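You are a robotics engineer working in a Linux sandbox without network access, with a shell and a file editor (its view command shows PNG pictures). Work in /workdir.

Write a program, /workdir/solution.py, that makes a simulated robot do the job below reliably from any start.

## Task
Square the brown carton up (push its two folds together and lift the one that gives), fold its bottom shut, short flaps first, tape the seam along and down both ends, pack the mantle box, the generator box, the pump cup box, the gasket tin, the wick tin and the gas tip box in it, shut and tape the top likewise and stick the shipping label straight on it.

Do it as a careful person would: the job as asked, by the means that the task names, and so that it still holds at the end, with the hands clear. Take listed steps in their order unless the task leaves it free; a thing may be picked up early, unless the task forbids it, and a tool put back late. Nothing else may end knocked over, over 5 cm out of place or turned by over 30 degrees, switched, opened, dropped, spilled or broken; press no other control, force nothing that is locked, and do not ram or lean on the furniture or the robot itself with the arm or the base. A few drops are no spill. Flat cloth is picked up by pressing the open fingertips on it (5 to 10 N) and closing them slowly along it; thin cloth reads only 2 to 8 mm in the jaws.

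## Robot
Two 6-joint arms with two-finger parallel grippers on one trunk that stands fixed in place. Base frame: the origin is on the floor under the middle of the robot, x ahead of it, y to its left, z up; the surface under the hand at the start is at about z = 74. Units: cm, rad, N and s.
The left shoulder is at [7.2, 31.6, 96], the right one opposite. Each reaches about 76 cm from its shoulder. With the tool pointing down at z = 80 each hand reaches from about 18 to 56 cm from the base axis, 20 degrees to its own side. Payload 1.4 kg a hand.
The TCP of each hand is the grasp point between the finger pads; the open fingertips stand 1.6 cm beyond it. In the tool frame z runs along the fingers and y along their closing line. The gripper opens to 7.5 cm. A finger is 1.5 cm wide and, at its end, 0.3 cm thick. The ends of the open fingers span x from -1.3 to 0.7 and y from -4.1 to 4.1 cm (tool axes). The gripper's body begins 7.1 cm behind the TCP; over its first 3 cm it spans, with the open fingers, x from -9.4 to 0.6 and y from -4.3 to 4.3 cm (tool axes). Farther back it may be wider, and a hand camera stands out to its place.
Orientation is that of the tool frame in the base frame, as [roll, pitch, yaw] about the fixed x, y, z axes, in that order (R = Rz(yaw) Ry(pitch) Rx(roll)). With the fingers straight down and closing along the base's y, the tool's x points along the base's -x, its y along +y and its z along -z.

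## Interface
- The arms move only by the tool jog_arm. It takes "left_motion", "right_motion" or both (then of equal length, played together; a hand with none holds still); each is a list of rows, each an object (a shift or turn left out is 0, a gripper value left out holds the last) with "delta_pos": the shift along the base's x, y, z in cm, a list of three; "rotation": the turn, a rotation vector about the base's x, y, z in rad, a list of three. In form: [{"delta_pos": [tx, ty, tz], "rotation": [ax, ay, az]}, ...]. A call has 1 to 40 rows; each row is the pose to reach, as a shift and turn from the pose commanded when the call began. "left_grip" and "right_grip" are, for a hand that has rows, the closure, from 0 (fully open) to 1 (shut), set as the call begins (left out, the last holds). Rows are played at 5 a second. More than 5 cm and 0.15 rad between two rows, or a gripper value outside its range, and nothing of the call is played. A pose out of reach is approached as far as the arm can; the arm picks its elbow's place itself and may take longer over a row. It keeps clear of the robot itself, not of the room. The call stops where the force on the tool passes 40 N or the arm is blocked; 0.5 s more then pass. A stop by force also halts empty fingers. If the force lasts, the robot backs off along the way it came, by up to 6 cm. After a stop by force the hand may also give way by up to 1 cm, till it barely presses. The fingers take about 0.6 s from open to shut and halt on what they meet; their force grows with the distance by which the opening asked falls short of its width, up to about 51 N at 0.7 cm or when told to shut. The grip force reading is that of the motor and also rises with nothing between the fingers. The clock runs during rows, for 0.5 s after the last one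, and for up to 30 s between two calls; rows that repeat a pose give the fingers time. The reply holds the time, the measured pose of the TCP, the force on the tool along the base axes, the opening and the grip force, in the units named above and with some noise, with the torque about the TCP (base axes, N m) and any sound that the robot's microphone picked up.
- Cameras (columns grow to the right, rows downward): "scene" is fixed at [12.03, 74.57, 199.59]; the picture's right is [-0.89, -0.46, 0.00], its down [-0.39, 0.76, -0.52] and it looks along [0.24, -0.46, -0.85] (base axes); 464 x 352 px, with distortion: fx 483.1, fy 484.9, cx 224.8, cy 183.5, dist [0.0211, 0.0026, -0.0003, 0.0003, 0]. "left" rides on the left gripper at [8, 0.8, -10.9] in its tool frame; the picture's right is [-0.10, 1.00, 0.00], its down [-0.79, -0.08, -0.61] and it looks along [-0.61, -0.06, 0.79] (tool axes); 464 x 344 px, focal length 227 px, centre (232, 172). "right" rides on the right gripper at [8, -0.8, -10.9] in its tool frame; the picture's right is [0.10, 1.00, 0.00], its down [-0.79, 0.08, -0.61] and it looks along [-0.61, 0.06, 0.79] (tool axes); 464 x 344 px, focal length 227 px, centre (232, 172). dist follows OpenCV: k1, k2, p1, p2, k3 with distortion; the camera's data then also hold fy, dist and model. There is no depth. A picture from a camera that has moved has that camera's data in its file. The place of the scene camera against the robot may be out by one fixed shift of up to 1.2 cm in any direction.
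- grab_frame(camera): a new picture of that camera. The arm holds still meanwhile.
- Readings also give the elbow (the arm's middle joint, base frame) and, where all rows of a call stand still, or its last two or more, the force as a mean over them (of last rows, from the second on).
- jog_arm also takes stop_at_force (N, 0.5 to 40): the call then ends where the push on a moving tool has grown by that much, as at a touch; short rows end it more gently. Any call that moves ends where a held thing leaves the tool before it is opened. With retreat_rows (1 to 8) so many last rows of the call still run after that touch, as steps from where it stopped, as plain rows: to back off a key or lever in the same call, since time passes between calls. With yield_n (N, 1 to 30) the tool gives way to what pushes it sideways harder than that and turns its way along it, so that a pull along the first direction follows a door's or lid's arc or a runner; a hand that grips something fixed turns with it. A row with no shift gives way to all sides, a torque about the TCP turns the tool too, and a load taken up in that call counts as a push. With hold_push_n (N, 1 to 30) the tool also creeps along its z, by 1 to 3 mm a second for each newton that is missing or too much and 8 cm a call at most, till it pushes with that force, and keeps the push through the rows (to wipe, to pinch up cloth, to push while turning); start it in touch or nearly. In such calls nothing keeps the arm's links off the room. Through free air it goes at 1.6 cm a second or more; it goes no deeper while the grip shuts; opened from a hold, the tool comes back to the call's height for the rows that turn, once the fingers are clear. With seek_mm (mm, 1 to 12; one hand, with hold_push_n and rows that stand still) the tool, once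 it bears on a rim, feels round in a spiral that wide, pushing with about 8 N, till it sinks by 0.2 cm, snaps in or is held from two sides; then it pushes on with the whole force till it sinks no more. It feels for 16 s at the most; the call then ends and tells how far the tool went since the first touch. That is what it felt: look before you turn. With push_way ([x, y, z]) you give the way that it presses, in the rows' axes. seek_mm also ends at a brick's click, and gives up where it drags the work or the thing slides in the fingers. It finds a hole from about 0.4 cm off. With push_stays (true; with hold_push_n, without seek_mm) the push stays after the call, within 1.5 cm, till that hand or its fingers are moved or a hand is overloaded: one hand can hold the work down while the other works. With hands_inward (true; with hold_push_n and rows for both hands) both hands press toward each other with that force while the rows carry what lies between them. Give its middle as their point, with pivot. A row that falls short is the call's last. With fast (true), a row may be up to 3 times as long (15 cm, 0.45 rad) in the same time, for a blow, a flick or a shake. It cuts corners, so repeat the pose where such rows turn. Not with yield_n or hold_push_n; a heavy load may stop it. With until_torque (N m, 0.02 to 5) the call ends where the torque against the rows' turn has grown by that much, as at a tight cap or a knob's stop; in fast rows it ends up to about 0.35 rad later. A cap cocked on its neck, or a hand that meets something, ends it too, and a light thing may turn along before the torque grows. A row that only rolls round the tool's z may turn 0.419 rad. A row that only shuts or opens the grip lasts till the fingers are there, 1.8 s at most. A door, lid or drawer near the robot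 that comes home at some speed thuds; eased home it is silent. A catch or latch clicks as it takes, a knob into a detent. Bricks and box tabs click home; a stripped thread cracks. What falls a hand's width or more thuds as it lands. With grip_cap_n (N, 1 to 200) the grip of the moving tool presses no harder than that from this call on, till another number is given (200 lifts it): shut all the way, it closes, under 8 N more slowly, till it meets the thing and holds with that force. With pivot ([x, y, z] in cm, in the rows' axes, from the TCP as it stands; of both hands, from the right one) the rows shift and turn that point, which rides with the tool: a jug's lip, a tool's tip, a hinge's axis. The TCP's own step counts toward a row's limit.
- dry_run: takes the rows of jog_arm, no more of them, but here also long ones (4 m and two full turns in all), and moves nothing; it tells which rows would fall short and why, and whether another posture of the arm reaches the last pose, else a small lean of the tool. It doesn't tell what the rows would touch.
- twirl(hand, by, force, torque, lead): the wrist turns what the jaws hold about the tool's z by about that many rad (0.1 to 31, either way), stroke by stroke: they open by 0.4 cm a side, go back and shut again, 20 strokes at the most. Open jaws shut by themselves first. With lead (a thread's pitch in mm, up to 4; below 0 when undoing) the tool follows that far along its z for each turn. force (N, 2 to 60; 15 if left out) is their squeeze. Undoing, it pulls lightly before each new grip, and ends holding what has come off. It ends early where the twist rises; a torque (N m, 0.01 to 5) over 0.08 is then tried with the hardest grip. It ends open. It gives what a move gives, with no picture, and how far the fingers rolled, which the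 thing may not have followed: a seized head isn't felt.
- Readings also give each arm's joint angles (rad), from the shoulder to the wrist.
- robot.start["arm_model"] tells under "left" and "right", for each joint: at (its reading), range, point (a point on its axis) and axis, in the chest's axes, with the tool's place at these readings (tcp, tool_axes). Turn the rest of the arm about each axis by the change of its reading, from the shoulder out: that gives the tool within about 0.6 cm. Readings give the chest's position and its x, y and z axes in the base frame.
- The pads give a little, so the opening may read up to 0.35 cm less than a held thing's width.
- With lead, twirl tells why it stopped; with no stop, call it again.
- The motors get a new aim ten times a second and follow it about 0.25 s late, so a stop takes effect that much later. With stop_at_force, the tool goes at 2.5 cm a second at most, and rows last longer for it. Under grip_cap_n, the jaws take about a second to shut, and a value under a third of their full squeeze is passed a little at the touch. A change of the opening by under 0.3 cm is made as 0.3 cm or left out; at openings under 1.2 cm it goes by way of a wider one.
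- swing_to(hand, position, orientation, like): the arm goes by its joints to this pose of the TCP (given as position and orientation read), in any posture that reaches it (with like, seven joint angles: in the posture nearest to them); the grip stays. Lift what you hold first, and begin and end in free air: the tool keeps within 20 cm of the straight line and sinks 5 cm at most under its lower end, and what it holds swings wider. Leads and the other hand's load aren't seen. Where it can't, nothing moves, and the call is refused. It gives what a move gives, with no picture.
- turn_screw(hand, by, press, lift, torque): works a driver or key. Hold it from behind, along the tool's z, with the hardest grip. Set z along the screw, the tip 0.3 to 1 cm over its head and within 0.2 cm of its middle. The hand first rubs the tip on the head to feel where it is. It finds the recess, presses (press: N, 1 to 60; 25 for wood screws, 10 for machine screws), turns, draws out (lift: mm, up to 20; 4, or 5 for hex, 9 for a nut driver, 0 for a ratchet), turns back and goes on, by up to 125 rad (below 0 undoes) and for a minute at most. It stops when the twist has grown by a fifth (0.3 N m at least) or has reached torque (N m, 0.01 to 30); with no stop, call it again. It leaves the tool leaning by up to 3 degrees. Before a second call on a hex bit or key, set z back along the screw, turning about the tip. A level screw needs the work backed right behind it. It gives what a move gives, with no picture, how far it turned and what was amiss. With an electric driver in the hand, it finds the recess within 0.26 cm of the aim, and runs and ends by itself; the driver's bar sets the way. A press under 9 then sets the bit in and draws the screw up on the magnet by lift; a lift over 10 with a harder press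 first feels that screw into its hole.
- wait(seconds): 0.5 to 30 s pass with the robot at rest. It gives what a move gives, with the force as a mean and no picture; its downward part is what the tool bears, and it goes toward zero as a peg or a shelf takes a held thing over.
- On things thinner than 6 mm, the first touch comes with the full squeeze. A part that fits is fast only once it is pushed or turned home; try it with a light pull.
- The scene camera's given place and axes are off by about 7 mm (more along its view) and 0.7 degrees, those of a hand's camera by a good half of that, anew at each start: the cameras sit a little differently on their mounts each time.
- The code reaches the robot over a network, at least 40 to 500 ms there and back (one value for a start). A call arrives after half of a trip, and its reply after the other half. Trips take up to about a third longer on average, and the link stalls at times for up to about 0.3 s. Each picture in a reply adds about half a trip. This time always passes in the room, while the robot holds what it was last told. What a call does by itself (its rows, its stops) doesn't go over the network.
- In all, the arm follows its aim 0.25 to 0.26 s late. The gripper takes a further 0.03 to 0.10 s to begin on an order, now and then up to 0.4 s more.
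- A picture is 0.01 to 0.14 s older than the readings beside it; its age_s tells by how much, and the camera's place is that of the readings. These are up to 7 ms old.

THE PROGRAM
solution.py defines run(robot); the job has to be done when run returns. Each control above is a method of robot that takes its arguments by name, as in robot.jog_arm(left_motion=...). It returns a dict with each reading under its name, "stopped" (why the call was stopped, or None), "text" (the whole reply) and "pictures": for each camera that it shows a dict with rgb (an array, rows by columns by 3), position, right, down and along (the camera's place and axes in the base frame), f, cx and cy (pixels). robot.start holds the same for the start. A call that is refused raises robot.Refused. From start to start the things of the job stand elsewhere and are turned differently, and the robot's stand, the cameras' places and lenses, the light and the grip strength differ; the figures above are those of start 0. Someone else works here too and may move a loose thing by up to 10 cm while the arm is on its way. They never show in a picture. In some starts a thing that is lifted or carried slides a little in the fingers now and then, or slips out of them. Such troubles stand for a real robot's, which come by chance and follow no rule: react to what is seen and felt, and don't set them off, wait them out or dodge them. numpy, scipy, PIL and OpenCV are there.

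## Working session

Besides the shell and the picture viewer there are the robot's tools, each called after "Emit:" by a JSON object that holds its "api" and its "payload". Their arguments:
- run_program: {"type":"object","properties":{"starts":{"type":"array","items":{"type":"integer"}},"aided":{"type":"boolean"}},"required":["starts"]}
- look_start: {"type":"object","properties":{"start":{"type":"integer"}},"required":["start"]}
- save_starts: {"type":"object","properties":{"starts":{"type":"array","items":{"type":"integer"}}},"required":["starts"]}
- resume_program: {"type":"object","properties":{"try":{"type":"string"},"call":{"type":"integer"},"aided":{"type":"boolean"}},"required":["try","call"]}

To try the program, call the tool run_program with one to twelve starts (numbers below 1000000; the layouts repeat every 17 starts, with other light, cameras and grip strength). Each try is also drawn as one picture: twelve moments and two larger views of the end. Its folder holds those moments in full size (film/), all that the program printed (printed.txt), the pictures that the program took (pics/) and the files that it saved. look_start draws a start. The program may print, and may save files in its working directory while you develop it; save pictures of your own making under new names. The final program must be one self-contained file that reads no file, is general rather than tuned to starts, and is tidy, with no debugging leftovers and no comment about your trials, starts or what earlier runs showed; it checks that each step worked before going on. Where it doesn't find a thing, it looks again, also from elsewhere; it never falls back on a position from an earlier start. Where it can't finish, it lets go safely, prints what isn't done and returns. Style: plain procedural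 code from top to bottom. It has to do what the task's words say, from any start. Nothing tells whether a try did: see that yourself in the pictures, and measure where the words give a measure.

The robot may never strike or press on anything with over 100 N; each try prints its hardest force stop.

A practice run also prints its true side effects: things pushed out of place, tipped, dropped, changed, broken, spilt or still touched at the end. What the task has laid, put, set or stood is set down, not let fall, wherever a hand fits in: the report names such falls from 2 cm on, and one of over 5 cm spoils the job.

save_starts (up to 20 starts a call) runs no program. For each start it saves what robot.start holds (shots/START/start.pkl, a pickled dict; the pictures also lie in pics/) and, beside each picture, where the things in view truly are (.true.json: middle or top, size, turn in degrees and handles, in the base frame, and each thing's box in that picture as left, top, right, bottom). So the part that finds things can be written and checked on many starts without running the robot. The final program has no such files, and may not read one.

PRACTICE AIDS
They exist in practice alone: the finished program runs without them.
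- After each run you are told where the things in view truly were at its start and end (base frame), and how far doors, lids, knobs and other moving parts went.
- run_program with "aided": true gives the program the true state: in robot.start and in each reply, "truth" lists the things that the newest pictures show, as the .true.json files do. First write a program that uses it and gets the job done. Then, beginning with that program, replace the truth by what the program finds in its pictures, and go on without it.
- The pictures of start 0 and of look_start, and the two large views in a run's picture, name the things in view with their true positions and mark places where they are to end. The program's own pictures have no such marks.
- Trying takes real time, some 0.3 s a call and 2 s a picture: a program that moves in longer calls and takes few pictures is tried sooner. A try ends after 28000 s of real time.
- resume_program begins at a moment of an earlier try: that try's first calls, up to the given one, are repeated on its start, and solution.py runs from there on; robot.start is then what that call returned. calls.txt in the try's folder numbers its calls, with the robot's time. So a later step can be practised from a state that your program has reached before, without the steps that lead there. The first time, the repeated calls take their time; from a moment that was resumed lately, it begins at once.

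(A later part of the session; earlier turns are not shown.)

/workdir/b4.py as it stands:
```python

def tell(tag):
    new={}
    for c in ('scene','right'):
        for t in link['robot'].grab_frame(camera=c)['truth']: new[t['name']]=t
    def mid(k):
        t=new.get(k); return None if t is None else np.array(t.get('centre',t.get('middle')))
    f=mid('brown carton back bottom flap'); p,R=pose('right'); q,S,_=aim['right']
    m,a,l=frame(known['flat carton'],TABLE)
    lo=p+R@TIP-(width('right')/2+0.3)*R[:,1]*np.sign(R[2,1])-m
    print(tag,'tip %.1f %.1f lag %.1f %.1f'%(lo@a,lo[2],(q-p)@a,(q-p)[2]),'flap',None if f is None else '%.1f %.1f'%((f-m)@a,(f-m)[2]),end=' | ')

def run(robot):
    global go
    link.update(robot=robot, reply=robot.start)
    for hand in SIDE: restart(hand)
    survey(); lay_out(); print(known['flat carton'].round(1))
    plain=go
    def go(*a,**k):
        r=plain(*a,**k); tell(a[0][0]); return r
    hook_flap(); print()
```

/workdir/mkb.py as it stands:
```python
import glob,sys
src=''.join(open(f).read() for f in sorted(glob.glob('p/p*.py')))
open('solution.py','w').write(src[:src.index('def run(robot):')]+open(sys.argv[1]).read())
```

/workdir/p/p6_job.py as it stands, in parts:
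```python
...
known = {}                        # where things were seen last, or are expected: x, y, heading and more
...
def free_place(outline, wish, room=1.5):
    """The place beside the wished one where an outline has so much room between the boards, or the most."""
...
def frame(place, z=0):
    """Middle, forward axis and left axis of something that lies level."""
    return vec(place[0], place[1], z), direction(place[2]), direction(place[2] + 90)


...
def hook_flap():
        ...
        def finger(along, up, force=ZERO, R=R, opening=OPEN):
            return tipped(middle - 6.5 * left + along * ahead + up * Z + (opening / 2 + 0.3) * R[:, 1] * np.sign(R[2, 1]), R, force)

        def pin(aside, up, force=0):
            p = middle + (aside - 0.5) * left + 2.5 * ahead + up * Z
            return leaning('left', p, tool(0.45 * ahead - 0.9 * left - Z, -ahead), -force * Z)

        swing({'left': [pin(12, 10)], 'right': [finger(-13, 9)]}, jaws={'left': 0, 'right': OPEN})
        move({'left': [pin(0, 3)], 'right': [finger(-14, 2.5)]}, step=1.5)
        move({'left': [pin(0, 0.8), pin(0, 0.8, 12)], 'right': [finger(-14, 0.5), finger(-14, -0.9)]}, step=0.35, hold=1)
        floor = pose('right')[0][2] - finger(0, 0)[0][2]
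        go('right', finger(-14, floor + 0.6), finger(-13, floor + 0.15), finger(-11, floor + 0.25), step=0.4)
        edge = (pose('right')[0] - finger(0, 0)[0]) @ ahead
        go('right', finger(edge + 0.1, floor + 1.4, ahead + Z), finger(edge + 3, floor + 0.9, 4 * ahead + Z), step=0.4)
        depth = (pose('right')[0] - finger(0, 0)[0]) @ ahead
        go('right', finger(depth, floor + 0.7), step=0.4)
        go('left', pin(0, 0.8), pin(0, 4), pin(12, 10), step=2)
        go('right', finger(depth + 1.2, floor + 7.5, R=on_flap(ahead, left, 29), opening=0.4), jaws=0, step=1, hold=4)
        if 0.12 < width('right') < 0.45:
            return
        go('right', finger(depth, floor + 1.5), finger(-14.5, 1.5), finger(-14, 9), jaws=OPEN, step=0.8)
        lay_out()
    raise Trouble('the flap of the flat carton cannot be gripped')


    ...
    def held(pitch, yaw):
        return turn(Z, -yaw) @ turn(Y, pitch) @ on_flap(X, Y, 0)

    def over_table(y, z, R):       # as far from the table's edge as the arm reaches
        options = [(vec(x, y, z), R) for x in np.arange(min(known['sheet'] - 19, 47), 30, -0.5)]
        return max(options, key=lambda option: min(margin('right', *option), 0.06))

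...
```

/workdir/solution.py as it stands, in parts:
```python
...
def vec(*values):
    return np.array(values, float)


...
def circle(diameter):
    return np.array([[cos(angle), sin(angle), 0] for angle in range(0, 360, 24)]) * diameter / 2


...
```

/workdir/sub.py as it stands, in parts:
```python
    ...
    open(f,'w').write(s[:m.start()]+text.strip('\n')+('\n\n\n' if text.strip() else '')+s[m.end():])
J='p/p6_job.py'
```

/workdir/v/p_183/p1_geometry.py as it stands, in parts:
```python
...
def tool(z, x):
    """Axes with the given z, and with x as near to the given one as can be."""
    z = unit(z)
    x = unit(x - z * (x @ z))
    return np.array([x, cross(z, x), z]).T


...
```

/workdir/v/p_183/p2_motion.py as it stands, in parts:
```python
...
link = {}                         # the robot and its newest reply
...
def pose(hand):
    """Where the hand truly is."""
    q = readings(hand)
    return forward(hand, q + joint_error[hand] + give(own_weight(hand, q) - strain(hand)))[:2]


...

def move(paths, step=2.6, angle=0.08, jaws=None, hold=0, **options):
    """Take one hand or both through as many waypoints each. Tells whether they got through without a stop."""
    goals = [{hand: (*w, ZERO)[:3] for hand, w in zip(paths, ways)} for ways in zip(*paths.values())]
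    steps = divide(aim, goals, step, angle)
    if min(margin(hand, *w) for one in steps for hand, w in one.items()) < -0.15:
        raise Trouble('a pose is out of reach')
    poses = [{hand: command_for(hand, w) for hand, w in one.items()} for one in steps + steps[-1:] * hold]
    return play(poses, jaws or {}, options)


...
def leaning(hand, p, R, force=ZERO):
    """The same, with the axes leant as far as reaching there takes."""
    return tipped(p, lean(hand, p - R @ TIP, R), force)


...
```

Emit:
{"api": "run_program", "payload": {"starts": [503,504], "aided": true}}

```text
start 503: the program ran to its end; ended at 108 s after 65 calls; force stops 0; side effects: or carton back bottom is still touched; picture: runs/189_start503/film.png
truly, at the start (base frame, cm): brown carton middle [45.4, -5.9, 74.2], turned -86.0 degrees; mantle box middle [56.6, 14.4, 76.7], turned -172.0 degrees; brown carton inside top [40.9, -6.2, 81.8], turned -86.0 degrees; generator box middle [52.2, 35.5, 76.4], turned -171.0 degrees; pump cup box middle [46.3, 12.5, 76.6], turned -167.0 degrees; gasket tin middle [55.2, 24.8, 76.4], turned -172.0 degrees; wick tin middle [44.4, 22.8, 76.8], turned -167.0 degrees; gas tip box middle [41.4, 33.5, 76.5], turned -167.0 degrees; brown carton front bottom flap middle [36.5, -6.5, 74.2], turned to 0.0 degrees (shut 90.0, open 0.0); brown carton left bottom flap middle [36.7, -3.0, 74.8], turned to 0.0 degrees (shut 90.0, open 0.0); brown carton back bottom flap middle [37.5, -21.5, 75.1], turned to 0.0 degrees (shut 90.0, open 0.0); brown carton left wall middle [45.2, -2.4, 74.8], turned to 2.0 degrees (shut 90.0, open 0.0); copper reserve cap middle [42.5, 56.2, 76.1], turned -90.0 degrees; brown carton back wall middle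 [46.4, -20.9, 75.1], turned to 178.0 degrees (shut 90.0, open 0.0); winged air valve middle [42.5, 63.3, 76.2], turned -90.0 degrees; brown carton left top flap middle [53.6, -1.9, 74.8], turned to 0.0 degrees (shut 90.0, open 0.0)
truly, at the end (base frame, cm): brown carton middle [53.4, -4.5, 78.2], turned -84.0 degrees; mantle box middle [56.6, 14.4, 76.7], turned -172.0 degrees; brown carton inside top [51.2, -5.3, 86.7], turned -84.0 degrees; generator box middle [52.2, 35.5, 76.4], turned -171.0 degrees; pump cup box middle [46.3, 12.5, 76.6], turned -167.0 degrees; gasket tin middle [55.2, 24.8, 76.4], turned -172.0 degrees; wick tin middle [44.4, 22.8, 76.8], turned -167.0 degrees; gas tip box middle [41.4, 33.5, 76.5], turned -167.0 degrees; shipping label middle [52.7, -56.0, 82.7], turned -89.0 degrees; brown carton back bottom flap middle [46.9, -20.5, 81.1], turned to -4.5 degrees (shut 90.0, open 0.0); brown carton left wall middle [53.2, -1.1, 79.1], turned to 3.2 degrees (shut 90.0, open 0.0); brown carton right bottom flap middle [47.4, -23.9, 79.7], turned to -0.1 degrees (shut 90.0, open 0.0); brown carton left bottom flap middle [45.1, -2.1, 81.4], turned to 0.0 degrees (shut 90.0, open 0.0); brown carton front bottom flap middle [44.9, -5.6, 80.6], turned to 0.1 degrees (shut 90.0, open 0.0); brown carton left top flap middle [61.3, 0.0, 76.8], turned to -0.2 degrees (shut 90.0, open 0.0); brown carton front top flap middle [61.9, -3.5, 75.8], turned to 0.6 degrees (shut 90.0, open 0.0)
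truly, parts that move: brown carton front bottom flap turns from 90 (shut) to 0 (open) degrees: 0 at the start, 0 to 0.1 on the way, 0.1 at the end; brown carton left bottom flap turns from 90 (shut) to 0 (open) degrees: 0 at the start, 0 to 0 on the way, 0 at the end; brown carton back bottom flap turns from 90 (shut) to 0 (open) degrees: 0 at the start, -5.1 to 0 on the way, -4.5 at the end; brown carton left wall turns from 90 (shut) to 0 (open) degrees: 2 at the start, 2 to 3.2 on the way, 3.2 at the end; brown carton back wall turns from 90 (shut) to 0 (open) degrees: 178 at the start, 178 to 178 on the way, 178 at the end; brown carton left top flap turns from 90 (shut) to 0 (open) degrees: 0 at the start, -0.2 to 0 on the way, -0.2 at the end; brown carton back top flap turns from 90 (shut) to 0 (open) degrees: 0 at the start, 0 to 0 on the way, 0 at the end; brown carton front top flap turns from 90 (shut) to 0 (open) degrees: 0 at the start, 0 to 0.6 on the way, 0.6 at the end
[ 51.  -13.1  -0.1]
r tip -11.6 0.1 lag 0.5 0.4 flap -7.9 1.1 | r tip -9.0 0.7 lag 0.4 0.4 flap -5.6 1.4 | r tip -9.2 0.5 lag 0.3 0.3 flap -5.6 1.2 | l tip -9.3 0.6 lag 0.3 0.3 flap -5.6 1.2 | r tip -7.7 8.0 lag 0.1 -0.3 flap -4.1 7.1 |

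start 504: the program ran to its end; ended at 110 s after 65 calls; force stops 0; side effects: or carton back bottom is still touched; picture: runs/189_start504/film.png
truly, at the start (base frame, cm): brown carton middle [39.3, 12.0, 74.2], turned -90.0 degrees; mantle box middle [55.1, 34.8, 76.7], turned -161.0 degrees; brown carton inside top [34.9, 12.0, 81.8], turned -90.0 degrees; generator box middle [46.9, 54.6, 76.4], turned -161.0 degrees; pump cup box middle [45.3, 31.0, 76.6], turned -157.0 degrees; gasket tin middle [51.8, 44.7, 76.4], turned -161.0 degrees; wick tin middle [41.5, 40.8, 76.8], turned -157.0 degrees; gas tip box middle [36.6, 50.7, 76.5], turned -156.0 degrees; shipping label middle [47.4, -41.4, 82.7], turned -89.0 degrees; brown carton back bottom flap middle [30.3, -3.0, 75.1], turned to 0.0 degrees (shut 90.0, open 0.0); brown carton front bottom flap middle [30.4, 12.0, 74.2], turned to 0.0 degrees (shut 90.0, open 0.0); brown carton left bottom flap middle [30.9, 15.5, 74.8], turned to 0.0 degrees (shut 90.0, open 0.0); brown carton back wall middle [39.2, -3.0, 75.1], turned to 178.0 degrees (shut 90.0, open 0.0); brown carton left wall middle [39.4, 15.5, 74.8], turned to 2.0 degrees (shut 90.0, open 0.0); brown carton back top flap middle [48.1, -3.1, 75.1], turned to 0.0 degrees (shut 90.0, open 0.0); brown carton front top flap middle [48.2, 11.9, 74.2], turned to 0.0 degrees (shut 90.0, open 0.0)
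truly, at the end (base frame, cm): mantle box middle [55.1, 34.8, 76.7], turned -161.0 degrees; brown carton inside top [50.1, 11.8, 86.2], turned -88.0 degrees; generator box middle [46.9, 54.6, 76.4], turned -161.0 degrees; pump cup box middle [45.3, 31.0, 76.6], turned -157.0 degrees; gasket tin middle [51.8, 44.7, 76.4], turned -161.0 degrees; wick tin middle [41.5, 40.8, 76.8], turned -157.0 degrees; gas tip box middle [36.6, 50.7, 76.5], turned -156.0 degrees; shipping label middle [47.4, -41.4, 82.7], turned -89.0 degrees; brown carton back bottom flap middle [45.0, -3.3, 81.1], turned to -11.6 degrees (shut 90.0, open 0.0); brown carton right bottom flap middle [45.0, -6.8, 79.5], turned to -1.3 degrees (shut 90.0, open 0.0); brown carton left wall middle [52.4, 15.6, 78.4], turned to 2.0 degrees (shut 90.0, open 0.0); brown carton left bottom flap middle [44.2, 15.2, 80.7], turned to 0.0 degrees (shut 90.0, open 0.0); brown carton front bottom flap middle [43.8, 11.7, 80.0], turned to 0.1 degrees (shut 90.0, open 0.0); brown carton left top flap middle [60.6, 16.1, 76.2], turned to -1.7 degrees (shut 90.0, open 0.0); brown carton back wall middle [53.2, -2.9, 78.0], turned to 178.0 degrees (shut 90.0, open 0.0); brown carton front top flap middle [60.9, 12.6, 75.4], turned to 2.2 degrees (shut 90.0, open 0.0)
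truly, parts that move: brown carton back bottom flap turns from 90 (shut) to 0 (open) degrees: 0 at the start, -11.6 to 0 on the way, -11.6 at the end; brown carton front bottom flap turns from 90 (shut) to 0 (open) degrees: 0 at the start, 0 to 0.1 on the way, 0.1 at the end; brown carton left bottom flap turns from 90 (shut) to 0 (open) degrees: 0 at the start, 0 to 0 on the way, 0 at the end; brown carton back wall turns from 90 (shut) to 0 (open) degrees: 178 at the start, 177.2 to 178 on the way, 178 at the end; brown carton left wall turns from 90 (shut) to 0 (open) degrees: 2 at the start, 2 to 2.8 on the way, 2 at the end; brown carton back top flap turns from 90 (shut) to 0 (open) degrees: 0 at the start, 0 to 0 on the way, 0 at the end; brown carton front top flap turns from 90 (shut) to 0 (open) degrees: 0 at the start, 0 to 2.2 on the way, 2.2 at the end; brown carton left top flap turns from 90 (shut) to 0 (open) degrees: 0 at the start, -1.7 to 0 on the way, -1.7 at the end
[51.   4.2 -0.9]
r tip -11.9 0.3 lag 0.8 0.4 flap -8.2 1.1 | r tip -9.4 0.6 lag 0.5 0.7 flap -7.1 1.6 | r tip -9.5 0.7 lag 0.1 0.4 flap -7.1 1.6 | l tip -9.5 0.7 lag 0.2 0.3 flap -7.1 1.7 | r tip -8.1 7.9 lag 0.0 0.1 flap -5.9 7.1 |
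```

```bash
cd /workdir && python3 - <<'E'
s=open('p/p6_job.py').read()
s=s.replace("""        def pin(aside, up, force=0):
            p = middle + (aside - 0.5) * left + 2.5 * ahead + up * Z
            return leaning('left', p, tool(0.45 * ahead - 0.9 * left - Z, -ahead), -force * Z)
""","""        def pin(aside, up, force=0, pull=0):
            p = middle + (aside - 0.5) * left + 2.5 * ahead + up * Z
            return leaning('left', p, tool(0.45 * ahead - 0.9 * left - Z, -ahead), -force * Z - pull * ahead)
""")
s=s.replace("""        go('right', finger(edge + 0.1, floor + 1.4, ahead + Z), finger(edge + 3, floor + 0.9, 4 * ahead + Z), step=0.4)
        depth = (pose('right')[0] - finger(0, 0)[0]) @ ahead
        go('right', finger(depth, floor + 0.7), step=0.4)
""","""        move({'left': [pin(0, 0.8, 12, 3), pin(0, 0.8, 13, 6)],
              'right': [finger(edge + 0.1, floor + 1.4, ahead + Z), finger(edge + 3, floor + 0.9, 4 * ahead + Z)]}, step=0.4)
        depth = (pose('right')[0] - finger(0, 0)[0]) @ ahead
        move({'left': [pin(0, 0.8, 12)], 'right': [finger(depth, floor + 0.7)]}, step=0.4)
""")
open('p/p6_job.py','w').write(s)
s=open('b4.py').read()
s=s.replace("global go","global move").replace("plain=go","plain=move").replace("def go(","def move(").replace("tell(a[0][0])","tell(''.join(h[0] for h in a[0])+' L%.1f'%((pose('left')[0]-frame(known['flat carton'])[0])@X))")
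open('b4.py','w').write(s)
E
python3 mkb.py b4.py
```

```text
(no output)
```

Emit:
{"api": "run_program", "payload": {"starts": [503,504], "aided": true}}

```text
start 503: the program ran to its end; ended at 109 s after 71 calls; force stops 0; side effects: or carton back bottom is still touched; picture: runs/190_start503/film.png
truly, at the start (base frame, cm): brown carton middle [45.4, -5.9, 74.2], turned -86.0 degrees; mantle box middle [56.6, 14.4, 76.7], turned -172.0 degrees; brown carton inside top [40.9, -6.2, 81.8], turned -86.0 degrees; generator box middle [52.2, 35.5, 76.4], turned -171.0 degrees; pump cup box middle [46.3, 12.5, 76.6], turned -167.0 degrees; gasket tin middle [55.2, 24.8, 76.4], turned -172.0 degrees; wick tin middle [44.4, 22.8, 76.8], turned -167.0 degrees; gas tip box middle [41.4, 33.5, 76.5], turned -167.0 degrees; brown carton front bottom flap middle [36.5, -6.5, 74.2], turned to 0.0 degrees (shut 90.0, open 0.0); brown carton left bottom flap middle [36.7, -3.0, 74.8], turned to 0.0 degrees (shut 90.0, open 0.0); brown carton back bottom flap middle [37.5, -21.5, 75.1], turned to 0.0 degrees (shut 90.0, open 0.0); brown carton left wall middle [45.2, -2.4, 74.8], turned to 2.0 degrees (shut 90.0, open 0.0); copper reserve cap middle [42.5, 56.2, 76.1], turned -90.0 degrees; brown carton back wall middle [46.4, -20.9, 75.1], turned to 178.0 degrees (shut 90.0, open 0.0); winged air valve middle [42.5, 63.3, 76.2], turned -90.0 degrees; brown carton left top flap middle [53.6, -1.9, 74.8], turned to 0.0 degrees (shut 90.0, open 0.0)
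truly, at the end (base frame, cm): brown carton middle [53.8, -4.7, 78.2], turned -85.0 degrees; mantle box middle [56.6, 14.4, 76.7], turned -172.0 degrees; brown carton inside top [51.7, -5.4, 86.8], turned -85.0 degrees; generator box middle [52.2, 35.5, 76.4], turned -171.0 degrees; pump cup box middle [46.3, 12.5, 76.6], turned -167.0 degrees; gasket tin middle [55.2, 24.8, 76.4], turned -172.0 degrees; wick tin middle [44.4, 22.8, 76.8], turned -167.0 degrees; gas tip box middle [41.4, 33.5, 76.5], turned -167.0 degrees; shipping label middle [52.7, -56.0, 82.7], turned -89.0 degrees; brown carton back bottom flap middle [47.1, -20.6, 81.3], turned to -6.9 degrees (shut 90.0, open 0.0); brown carton left wall middle [53.7, -1.3, 79.1], turned to 2.5 degrees (shut 90.0, open 0.0); brown carton right bottom flap middle [47.4, -24.0, 79.9], turned to -0.3 degrees (shut 90.0, open 0.0); brown carton left bottom flap middle [45.5, -2.1, 81.5], turned to 0.0 degrees (shut 90.0, open 0.0); brown carton front bottom flap middle [45.3, -5.6, 80.7], turned to 0.1 degrees (shut 90.0, open 0.0); brown carton left top flap middle [61.8, -0.4, 76.7], turned to -0.4 degrees (shut 90.0, open 0.0); brown carton back wall middle [55.4, -19.7, 78.4], turned to 177.5 degrees (shut 90.0, open 0.0)
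truly, parts that move: brown carton front bottom flap turns from 90 (shut) to 0 (open) degrees: 0 at the start, 0 to 0.1 on the way, 0.1 at the end; brown carton left bottom flap turns from 90 (shut) to 0 (open) degrees: 0 at the start, 0 to 0 on the way, 0 at the end; brown carton back bottom flap turns from 90 (shut) to 0 (open) degrees: 0 at the start, -6.9 to 0 on the way, -6.9 at the end; brown carton left wall turns from 90 (shut) to 0 (open) degrees: 2 at the start, 2 to 2.5 on the way, 2.5 at the end; brown carton back wall turns from 90 (shut) to 0 (open) degrees: 178 at the start, 177.5 to 178 on the way, 177.5 at the end; brown carton left top flap turns from 90 (shut) to 0 (open) degrees: 0 at the start, -0.4 to 0 on the way, -0.4 at the end; brown carton back top flap turns from 90 (shut) to 0 (open) degrees: 0 at the start, 0 to 0 on the way, 0 at the end; brown carton front top flap turns from 90 (shut) to 0 (open) degrees: 0 at the start, 0 to 0.1 on the way, 0.1 at the end
[ 50.9 -13.1   0.1]
lr L1.6 tip -13.1 9.0 lag 0.1 0.0 flap -8.3 1.1 | lr L1.7 tip -14.3 2.2 lag 0.3 0.3 flap -8.3 1.1 | lr L1.8 tip -13.7 0.1 lag -0.1 -1.0 flap -8.2 1.1 | r L2.2 tip -11.5 0.1 lag 0.5 0.3 flap -7.7 1.1 | lr L1.7 tip -8.7 0.6 lag 0.2 0.4 flap -5.6 1.5 | lr L1.8 tip -9.0 0.5 lag 0.3 0.3 flap -5.6 1.3 | l L1.8 tip -8.9 0.6 lag 0.3 0.3 flap -5.6 1.3 | r L1.8 tip -7.2 8.2 lag -0.2 -0.5 flap -3.8 7.3 |

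start 504: the program ran to its end; ended at 111 s after 71 calls; force stops 0; side effects: or carton back bottom is still touched; picture: runs/190_start504/film.png
truly, at the start (base frame, cm): brown carton middle [39.3, 12.0, 74.2], turned -90.0 degrees; mantle box middle [55.1, 34.8, 76.7], turned -161.0 degrees; brown carton inside top [34.9, 12.0, 81.8], turned -90.0 degrees; generator box middle [46.9, 54.6, 76.4], turned -161.0 degrees; pump cup box middle [45.3, 31.0, 76.6], turned -157.0 degrees; gasket tin middle [51.8, 44.7, 76.4], turned -161.0 degrees; wick tin middle [41.5, 40.8, 76.8], turned -157.0 degrees; gas tip box middle [36.6, 50.7, 76.5], turned -156.0 degrees; shipping label middle [47.4, -41.4, 82.7], turned -89.0 degrees; brown carton back bottom flap middle [30.3, -3.0, 75.1], turned to 0.0 degrees (shut 90.0, open 0.0); brown carton front bottom flap middle [30.4, 12.0, 74.2], turned to 0.0 degrees (shut 90.0, open 0.0); brown carton left bottom flap middle [30.9, 15.5, 74.8], turned to 0.0 degrees (shut 90.0, open 0.0); brown carton back wall middle [39.2, -3.0, 75.1], turned to 178.0 degrees (shut 90.0, open 0.0); brown carton left wall middle [39.4, 15.5, 74.8], turned to 2.0 degrees (shut 90.0, open 0.0); brown carton back top flap middle [48.1, -3.1, 75.1], turned to 0.0 degrees (shut 90.0, open 0.0); brown carton front top flap middle [48.2, 11.9, 74.2], turned to 0.0 degrees (shut 90.0, open 0.0)
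truly, at the end (base frame, cm): brown carton middle [52.2, 12.3, 77.6], turned -86.0 degrees; mantle box middle [55.1, 34.8, 76.7], turned -161.0 degrees; brown carton inside top [49.9, 11.8, 86.2], turned -86.0 degrees; generator box middle [46.9, 54.6, 76.4], turned -161.0 degrees; pump cup box middle [45.3, 31.0, 76.6], turned -157.0 degrees; gasket tin middle [51.8, 44.7, 76.4], turned -161.0 degrees; wick tin middle [41.5, 40.8, 76.8], turned -157.0 degrees; gas tip box middle [36.6, 50.7, 76.5], turned -156.0 degrees; shipping label middle [47.4, -41.4, 82.7], turned -89.0 degrees; brown carton back bottom flap middle [45.2, -3.4, 81.0], turned to -12.1 degrees (shut 90.0, open 0.0); brown carton right bottom flap middle [45.3, -6.8, 79.4], turned to -1.3 degrees (shut 90.0, open 0.0); brown carton left wall middle [52.1, 15.8, 78.4], turned to 2.0 degrees (shut 90.0, open 0.0); brown carton left bottom flap middle [43.9, 15.1, 80.6], turned to 0.0 degrees (shut 90.0, open 0.0); brown carton left top flap middle [60.3, 16.4, 76.2], turned to -1.5 degrees (shut 90.0, open 0.0); brown carton front bottom flap middle [43.6, 11.6, 80.0], turned to 0.1 degrees (shut 90.0, open 0.0); brown carton back wall middle [53.4, -2.7, 78.0], turned to 178.0 degrees (shut 90.0, open 0.0)
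truly, parts that move: brown carton back bottom flap turns from 90 (shut) to 0 (open) degrees: 0 at the start, -12.1 to 0 on the way, -12.1 at the end; brown carton front bottom flap turns from 90 (shut) to 0 (open) degrees: 0 at the start, 0 to 0.1 on the way, 0.1 at the end; brown carton left bottom flap turns from 90 (shut) to 0 (open) degrees: 0 at the start, 0 to 0 on the way, 0 at the end; brown carton back wall turns from 90 (shut) to 0 (open) degrees: 178 at the start, 177.2 to 178 on the way, 178 at the end; brown carton left wall turns from 90 (shut) to 0 (open) degrees: 2 at the start, 2 to 2.8 on the way, 2 at the end; brown carton back top flap turns from 90 (shut) to 0 (open) degrees: 0 at the start, 0 to 0 on the way, 0 at the end; brown carton front top flap turns from 90 (shut) to 0 (open) degrees: 0 at the start, 0 to 0.3 on the way, 0.3 at the end; brown carton left top flap turns from 90 (shut) to 0 (open) degrees: 0 at the start, -1.5 to 0 on the way, -1.5 at the end
[51.1  4.1 -0.5]
lr L1.7 tip -13.1 8.7 lag 0.1 0.3 flap -8.6 1.1 | lr L1.6 tip -14.3 2.2 lag 0.3 0.3 flap -8.6 1.1 | lr L2.1 tip -13.6 0.4 lag -0.2 -1.3 flap -8.6 1.1 | r L2.3 tip -11.9 0.3 lag 0.8 0.4 flap -8.2 1.1 | lr L2.1 tip -9.3 0.7 lag 0.3 0.6 flap -6.9 1.6 | lr L2.1 tip -9.4 0.7 lag 0.2 0.4 flap -6.9 1.6 | l L1.7 tip -9.4 0.8 lag 0.1 0.3 flap -6.9 1.7 | r L1.7 tip -8.2 7.9 lag 0.2 0.1 flap -5.8 7.0 |
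```

```bash
cd /workdir && python3 - <<'E'
s=open('p/p6_job.py').read()
s=s.replace("[pin(0, 0.8, 12, 3), pin(0, 0.8, 13, 6)]","[pin(0, 0.8, 18, 1), pin(0, 0.8, 18, 3)]").replace("[pin(0, 0.8), pin(0, 0.8, 12)]","[pin(0, 0.8), pin(0, 0.8, 18)]").replace("'left': [pin(0, 0.8, 12)]","'left': [pin(0, 0.8, 18)]")
open('p/p6_job.py','w').write(s)
s=open('b4.py').read()
s=s.replace("' L%.1f'%((pose('left')[0]-frame(known['flat carton'])[0])@X)","' L%.1f F%s'%((pose('left')[0]-frame(known['flat carton'])[0])@X,link['reply']['left_contact_force'])")
open('b4.py','w').write(s)
E
python3 mkb.py b4.py
```

```text
(no output)
```

Emit:
{"api": "run_program", "payload": {"starts": [503,512], "aided": true}}

```text
start 503: the program ran to its end; ended at 111 s after 71 calls; force stops 0; side effects: or carton back bottom is still touched; picture: runs/191_start503/film.png
truly, at the start (base frame, cm): brown carton middle [45.4, -5.9, 74.2], turned -86.0 degrees; mantle box middle [56.6, 14.4, 76.7], turned -172.0 degrees; brown carton inside top [40.9, -6.2, 81.8], turned -86.0 degrees; generator box middle [52.2, 35.5, 76.4], turned -171.0 degrees; pump cup box middle [46.3, 12.5, 76.6], turned -167.0 degrees; gasket tin middle [55.2, 24.8, 76.4], turned -172.0 degrees; wick tin middle [44.4, 22.8, 76.8], turned -167.0 degrees; gas tip box middle [41.4, 33.5, 76.5], turned -167.0 degrees; brown carton front bottom flap middle [36.5, -6.5, 74.2], turned to 0.0 degrees (shut 90.0, open 0.0); brown carton left bottom flap middle [36.7, -3.0, 74.8], turned to 0.0 degrees (shut 90.0, open 0.0); brown carton back bottom flap middle [37.5, -21.5, 75.1], turned to 0.0 degrees (shut 90.0, open 0.0); brown carton left wall middle [45.2, -2.4, 74.8], turned to 2.0 degrees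 (shut 90.0, open 0.0); copper reserve cap middle [42.5, 56.2, 76.1], turned -90.0 degrees; brown carton back wall middle [46.4, -20.9, 75.1], turned to 178.0 degrees (shut 90.0, open 0.0); winged air valve middle [42.5, 63.3, 76.2], turned -90.0 degrees; brown carton left top flap middle [53.6, -1.9, 74.8], turned to 0.0 degrees (shut 90.0, open 0.0)
truly, at the end (base frame, cm): brown carton middle [53.8, -4.6, 78.3], turned -85.0 degrees; mantle box middle [56.6, 14.4, 76.7], turned -172.0 degrees; brown carton inside top [51.8, -5.3, 87.0], turned -85.0 degrees; generator box middle [52.2, 35.5, 76.4], turned -171.0 degrees; pump cup box middle [46.3, 12.5, 76.6], turned -167.0 degrees; gasket tin middle [55.2, 24.8, 76.4], turned -172.0 degrees; wick tin middle [44.4, 22.8, 76.8], turned -167.0 degrees; gas tip box middle [41.4, 33.5, 76.5], turned -167.0 degrees; shipping label middle [52.7, -56.0, 82.7], turned -89.0 degrees; brown carton back bottom flap middle [47.0, -20.4, 81.6], turned to -7.5 degrees (shut 90.0, open 0.0); brown carton left wall middle [53.7, -1.2, 79.2], turned to 2.2 degrees (shut 90.0, open 0.0); brown carton right bottom flap middle [47.2, -23.9, 80.1], turned to -0.5 degrees (shut 90.0, open 0.0); brown carton left bottom flap middle [45.6, -1.9, 81.7], turned to 0.0 degrees (shut 90.0, open 0.0); brown carton front bottom flap middle [45.3, -5.5, 81.0], turned to 0.1 degrees (shut 90.0, open 0.0); brown carton left top flap middle [61.8, -0.4, 76.7], turned to -0.7 degrees (shut 90.0, open 0.0); brown carton back wall middle [55.2, -19.6, 78.5], turned to 177.8 degrees (shut 90.0, open 0.0)
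truly, parts that move: brown carton front bottom flap turns from 90 (shut) to 0 (open) degrees: 0 at the start, 0 to 0.1 on the way, 0.1 at the end; brown carton left bottom flap turns from 90 (shut) to 0 (open) degrees: 0 at the start, 0 to 0 on the way, 0 at the end; brown carton back bottom flap turns from 90 (shut) to 0 (open) degrees: 0 at the start, -7.5 to 0 on the way, -7.5 at the end; brown carton left wall turns from 90 (shut) to 0 (open) degrees: 2 at the start, 2 to 2.2 on the way, 2.2 at the end; brown carton back wall turns from 90 (shut) to 0 (open) degrees: 178 at the start, 177.8 to 178 on the way, 177.8 at the end; brown carton left top flap turns from 90 (shut) to 0 (open) degrees: 0 at the start, -0.7 to 0 on the way, -0.7 at the end; brown carton back top flap turns from 90 (shut) to 0 (open) degrees: 0 at the start, 0 to 0 on the way, 0 at the end; brown carton front top flap turns from 90 (shut) to 0 (open) degrees: 0 at the start, 0 to 0.1 on the way, 0.1 at the end
[ 51.2 -13.   -0.2]
lr L1.6 F[-5.6, 1.0, 1.6] tip -13.1 9.0 lag 0.0 -0.0 flap -8.2 1.1 | lr L1.6 F[-13.3, 8.5, 2.1] tip -14.5 2.2 lag 0.4 0.4 flap -8.2 1.1 | lr L1.8 F[-3.1, 1.7, 9.9] tip -13.7 0.1 lag -0.1 -1.0 flap -8.2 1.1 | r L2.1 F[-1.8, 1.7, 9.3] tip -11.5 0.1 lag 0.5 0.3 flap -7.7 1.1 | lr L2.6 F[-6.5, 5.8, 9.0] tip -8.8 0.5 lag 0.2 0.4 flap -5.7 1.5 | lr L2.6 F[0.5, -0.2, 8.6] tip -9.0 0.5 lag 0.2 0.2 flap -5.8 1.4 | l L1.9 F[8.9, -4.8, -2.8] tip -9.0 0.5 lag 0.3 0.2 flap -5.8 1.4 | r L1.9 F[5.3, -2.4, -0.6] tip -7.2 8.4 lag -0.3 -0.7 flap -4.1 7.6 |

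start 512: the program ran to its end; ended at 150 s after 71 calls; force stops 0; side effects: or carton back bottom is still touched; picture: runs/191_start512/film.png
truly, at the start (base frame, cm): brown carton middle [47.0, -0.2, 74.2], turned -90.0 degrees; mantle box middle [56.9, 23.1, 76.7], turned 167.0 degrees; brown carton inside top [42.5, -0.2, 81.8], turned -90.0 degrees; generator box middle [60.3, 44.3, 76.4], turned 168.0 degrees; pump cup box middle [46.6, 25.0, 76.6], turned 172.0 degrees; gasket tin middle [59.3, 33.3, 76.4], turned 167.0 degrees; wick tin middle [48.5, 35.3, 76.8], turned 172.0 degrees; gas tip box middle [49.5, 46.3, 76.5], turned 172.0 degrees; shipping label middle [51.0, -51.5, 82.7], turned -90.0 degrees; brown carton front bottom flap middle [38.1, -0.2, 74.2], turned to 0.0 degrees (shut 90.0, open 0.0); brown carton left bottom flap middle [38.5, 3.3, 74.8], turned to 0.0 degrees (shut 90.0, open 0.0); brown carton back bottom flap middle [38.1, -15.2, 75.1], turned to 0.0 degrees (shut 90.0, open 0.0); brown carton left wall middle [47.0, 3.3, 74.8], turned to 2.0 degrees (shut 90.0, open 0.0); brown carton back wall middle [47.0, -15.2, 75.1], turned to 178.0 degrees (shut 90.0, open 0.0); copper reserve cap middle [42.5, 61.2, 76.1], turned -90.0 degrees; brown carton left top flap middle [55.5, 3.3, 74.8], turned to 0.0 degrees (shut 90.0, open 0.0)
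truly, at the end (base frame, cm): brown carton middle [53.5, 0.2, 78.1], turned -86.0 degrees; mantle box middle [56.9, 23.1, 76.7], turned 167.0 degrees; brown carton inside top [51.5, -0.3, 86.7], turned -86.0 degrees; generator box middle [60.3, 44.3, 76.4], turned 168.0 degrees; pump cup box middle [46.6, 25.0, 76.6], turned 172.0 degrees; gasket tin middle [59.3, 33.3, 76.4], turned 167.0 degrees; wick tin middle [48.5, 35.3, 76.8], turned 172.0 degrees; gas tip box middle [49.5, 46.3, 76.5], turned 172.0 degrees; shipping label middle [51.0, -51.5, 82.7], turned -90.0 degrees; brown carton back bottom flap middle [46.6, -15.5, 81.3], turned to -8.0 degrees (shut 90.0, open 0.0); brown carton left wall middle [53.5, 3.7, 78.9], turned to 2.0 degrees (shut 90.0, open 0.0); brown carton right bottom flap middle [46.8, -18.9, 79.9], turned to -0.4 degrees (shut 90.0, open 0.0); brown carton left bottom flap middle [45.4, 3.0, 81.3], turned to 0.0 degrees (shut 90.0, open 0.0); brown carton front bottom flap middle [45.0, -0.5, 80.6], turned to 0.1 degrees (shut 90.0, open 0.0); brown carton left top flap middle [61.6, 4.4, 76.5], turned to -0.7 degrees (shut 90.0, open 0.0); brown carton back wall middle [54.9, -14.8, 78.3], turned to 178.0 degrees (shut 90.0, open 0.0)
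truly, parts that move: brown carton front bottom flap turns from 90 (shut) to 0 (open) degrees: 0 at the start, 0 to 0.1 on the way, 0.1 at the end; brown carton left bottom flap turns from 90 (shut) to 0 (open) degrees: 0 at the start, 0 to 0 on the way, 0 at the end; brown carton back bottom flap turns from 90 (shut) to 0 (open) degrees: 0 at the start, -8 to 0 on the way, -8 at the end; brown carton left wall turns from 90 (shut) to 0 (open) degrees: 2 at the start, 2 to 2.1 on the way, 2 at the end; brown carton back wall turns from 90 (shut) to 0 (open) degrees: 178 at the start, 177.9 to 178 on the way, 178 at the end; brown carton left top flap turns from 90 (shut) to 0 (open) degrees: 0 at the start, -0.7 to 0 on the way, -0.7 at the end; brown carton back top flap turns from 90 (shut) to 0 (open) degrees: 0 at the start, 0 to 0 on the way, 0 at the end; brown carton front top flap turns from 90 (shut) to 0 (open) degrees: 0 at the start, 0 to 0.1 on the way, 0.1 at the end
[51.1 -7.5 -0.5]
lr L1.7 F[-0.5, -0.2, 1.8] tip -13.2 8.9 lag 0.2 0.1 flap -8.4 1.1 | lr L1.4 F[-8.3, 3.5, 2.4] tip -14.4 2.0 lag 0.4 0.5 flap -8.4 1.1 | lr L1.7 F[-5.5, 2.9, 11.2] tip -13.8 0.2 lag -0.0 -1.1 flap -8.4 1.1 | r L2.1 F[2.3, -1.9, 10.4] tip -11.5 0.1 lag 0.5 0.4 flap -7.8 1.1 | lr L2.7 F[6.2, -2.3, 6.8] tip -8.8 0.5 lag 0.2 0.5 flap -5.8 1.4 | lr L2.7 F[-3.5, 1.2, 10.4] tip -8.9 0.5 lag 0.2 0.3 flap -5.8 1.4 | l L1.8 F[2.6, -1.1, -1.8] tip -8.9 0.6 lag 0.2 0.3 flap -5.9 1.4 | r L1.6 F[3.9, -0.4, -1.7] tip -7.2 8.2 lag -0.2 -0.4 flap -4.5 7.3 |
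```

```bash
cd /workdir && diff v/p_183/p6_job.py p/p6_job.py; for f in p/*.py; do cmp -s $f v/p_183/$(basename $f) || echo DIFF $f; done
```

```text
140c140
<         def pin(aside, up, force=0):
---
>         def pin(aside, up, force=0, pull=0):
142c142
<             return leaning('left', p, tool(0.45 * ahead - 0.9 * left - Z, -ahead), -force * Z)
---
>             return leaning('left', p, tool(0.45 * ahead - 0.9 * left - Z, -ahead), -force * Z - pull * ahead)
146c146
<         move({'left': [pin(0, 0.8), pin(0, 0.8, 12)], 'right': [finger(-14, 0.5), finger(-14, -0.9)]}, step=0.35, hold=1)
---
>         move({'left': [pin(0, 0.8), pin(0, 0.8, 18)], 'right': [finger(-14, 0.5), finger(-14, -0.9)]}, step=0.35, hold=1)
150c150,151
<         go('right', finger(edge + 0.1, floor + 1.4, ahead + Z), finger(edge + 3, floor + 0.9, 4 * ahead + Z), step=0.4)
---
>         move({'left': [pin(0, 0.8, 18, 1), pin(0, 0.8, 18, 3)],
>               'right': [finger(edge + 0.1, floor + 1.4, ahead + Z), finger(edge + 3, floor + 0.9, 4 * ahead + Z)]}, step=0.4)
152c153
<         go('right', finger(depth, floor + 0.7), step=0.4)
---
>         move({'left': [pin(0, 0.8, 18)], 'right': [finger(depth, floor + 0.7)]}, step=0.4)
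204,205c205,207
<     way = [over_table(y, z, held(pitch, yaw)) for y, z, pitch, yaw in ((p[1], 105.5, 55, 0), (middle[1], 106, 67, 0),
<            (middle[1] - 2, 105, 77, 20), (middle[1] - 5.5, 104, 87, 45), (end[1], 103.5, 95, 75))]
---
>     clear = free_place(circle(30), vec(42, middle[1], 0), 2)[1]          # its low edge would catch on a board
>     way = [over_table(y, z, held(pitch, yaw)) for y, z, pitch, yaw in ((min(p[1], clear), 106, 55, 0), (clear - 1, 106.5, 67, 0),
>            (clear - 2.5, 105.5, 77, 20), (clear - 5.5, 104.5, 87, 45), (end[1], 103.5, 95, 75))]
DIFF p/p6_job.py
```

```bash
cd /workdir && python3 - <<'E'
old=open('v/p_183/p6_job.py').read()
a="""    way = [over_table(y, z, held(pitch, yaw)) for y, z, pitch, yaw in ((p[1], 105.5, 55, 0), (middle[1], 106, 67, 0),
           (middle[1] - 2, 105, 77, 20), (middle[1] - 5.5, 104, 87, 45), (end[1], 103.5, 95, 75))]
"""
b="""    clear = free_place(circle(30), vec(42, middle[1], 0), 2)[1]          # its low edge would catch on a board
    way = [over_table(y, z, held(pitch, yaw)) for y, z, pitch, yaw in ((min(p[1], clear), 106, 55, 0), (clear - 1, 106.5, 67, 0),
           (clear - 2.5, 105.5, 77, 20), (clear - 5.5, 104.5, 87, 45), (end[1], 103.5, 95, 75))]
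"""
assert a in old
open('p/p6_job.py','w').write(old.replace(a,b))
E
diff v/p_183/p6_job.py p/p6_job.py; python3 build.py final && python3 lint.py && cp solution.py v/final_192.py && cp -r p v/p_192 && wc solution.py && diff v/final_183.py solution.py
```

```text
204,205c204,206
<     way = [over_table(y, z, held(pitch, yaw)) for y, z, pitch, yaw in ((p[1], 105.5, 55, 0), (middle[1], 106, 67, 0),
<            (middle[1] - 2, 105, 77, 20), (middle[1] - 5.5, 104, 87, 45), (end[1], 103.5, 95, 75))]
---
>     clear = free_place(circle(30), vec(42, middle[1], 0), 2)[1]          # its low edge would catch on a board
>     way = [over_table(y, z, held(pitch, yaw)) for y, z, pitch, yaw in ((min(p[1], clear), 106, 55, 0), (clear - 1, 106.5, 67, 0),
>            (clear - 2.5, 105.5, 77, 20), (clear - 5.5, 104.5, 87, 45), (end[1], 103.5, 95, 75))]
unused ['run'] twice []
undefined ['np', 'math', 'cv2', 'itertools', 're']
2176 lines; longest 140 0
  2175  14207 103692 solution.py
1034,1035c1034,1036
<     way = [over_table(y, z, held(pitch, yaw)) for y, z, pitch, yaw in ((p[1], 105.5, 55, 0), (middle[1], 106, 67, 0),
<            (middle[1] - 2, 105, 77, 20), (middle[1] - 5.5, 104, 87, 45), (end[1], 103.5, 95, 75))]
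---
>     clear = free_place(circle(30), vec(42, middle[1], 0), 2)[1]          # its low edge would catch on a board
>     way = [over_table(y, z, held(pitch, yaw)) for y, z, pitch, yaw in ((min(p[1], clear), 106, 55, 0), (clear - 1, 106.5, 67, 0),
>            (clear - 2.5, 105.5, 77, 20), (clear - 5.5, 104.5, 87, 45), (end[1], 103.5, 95, 75))]
```

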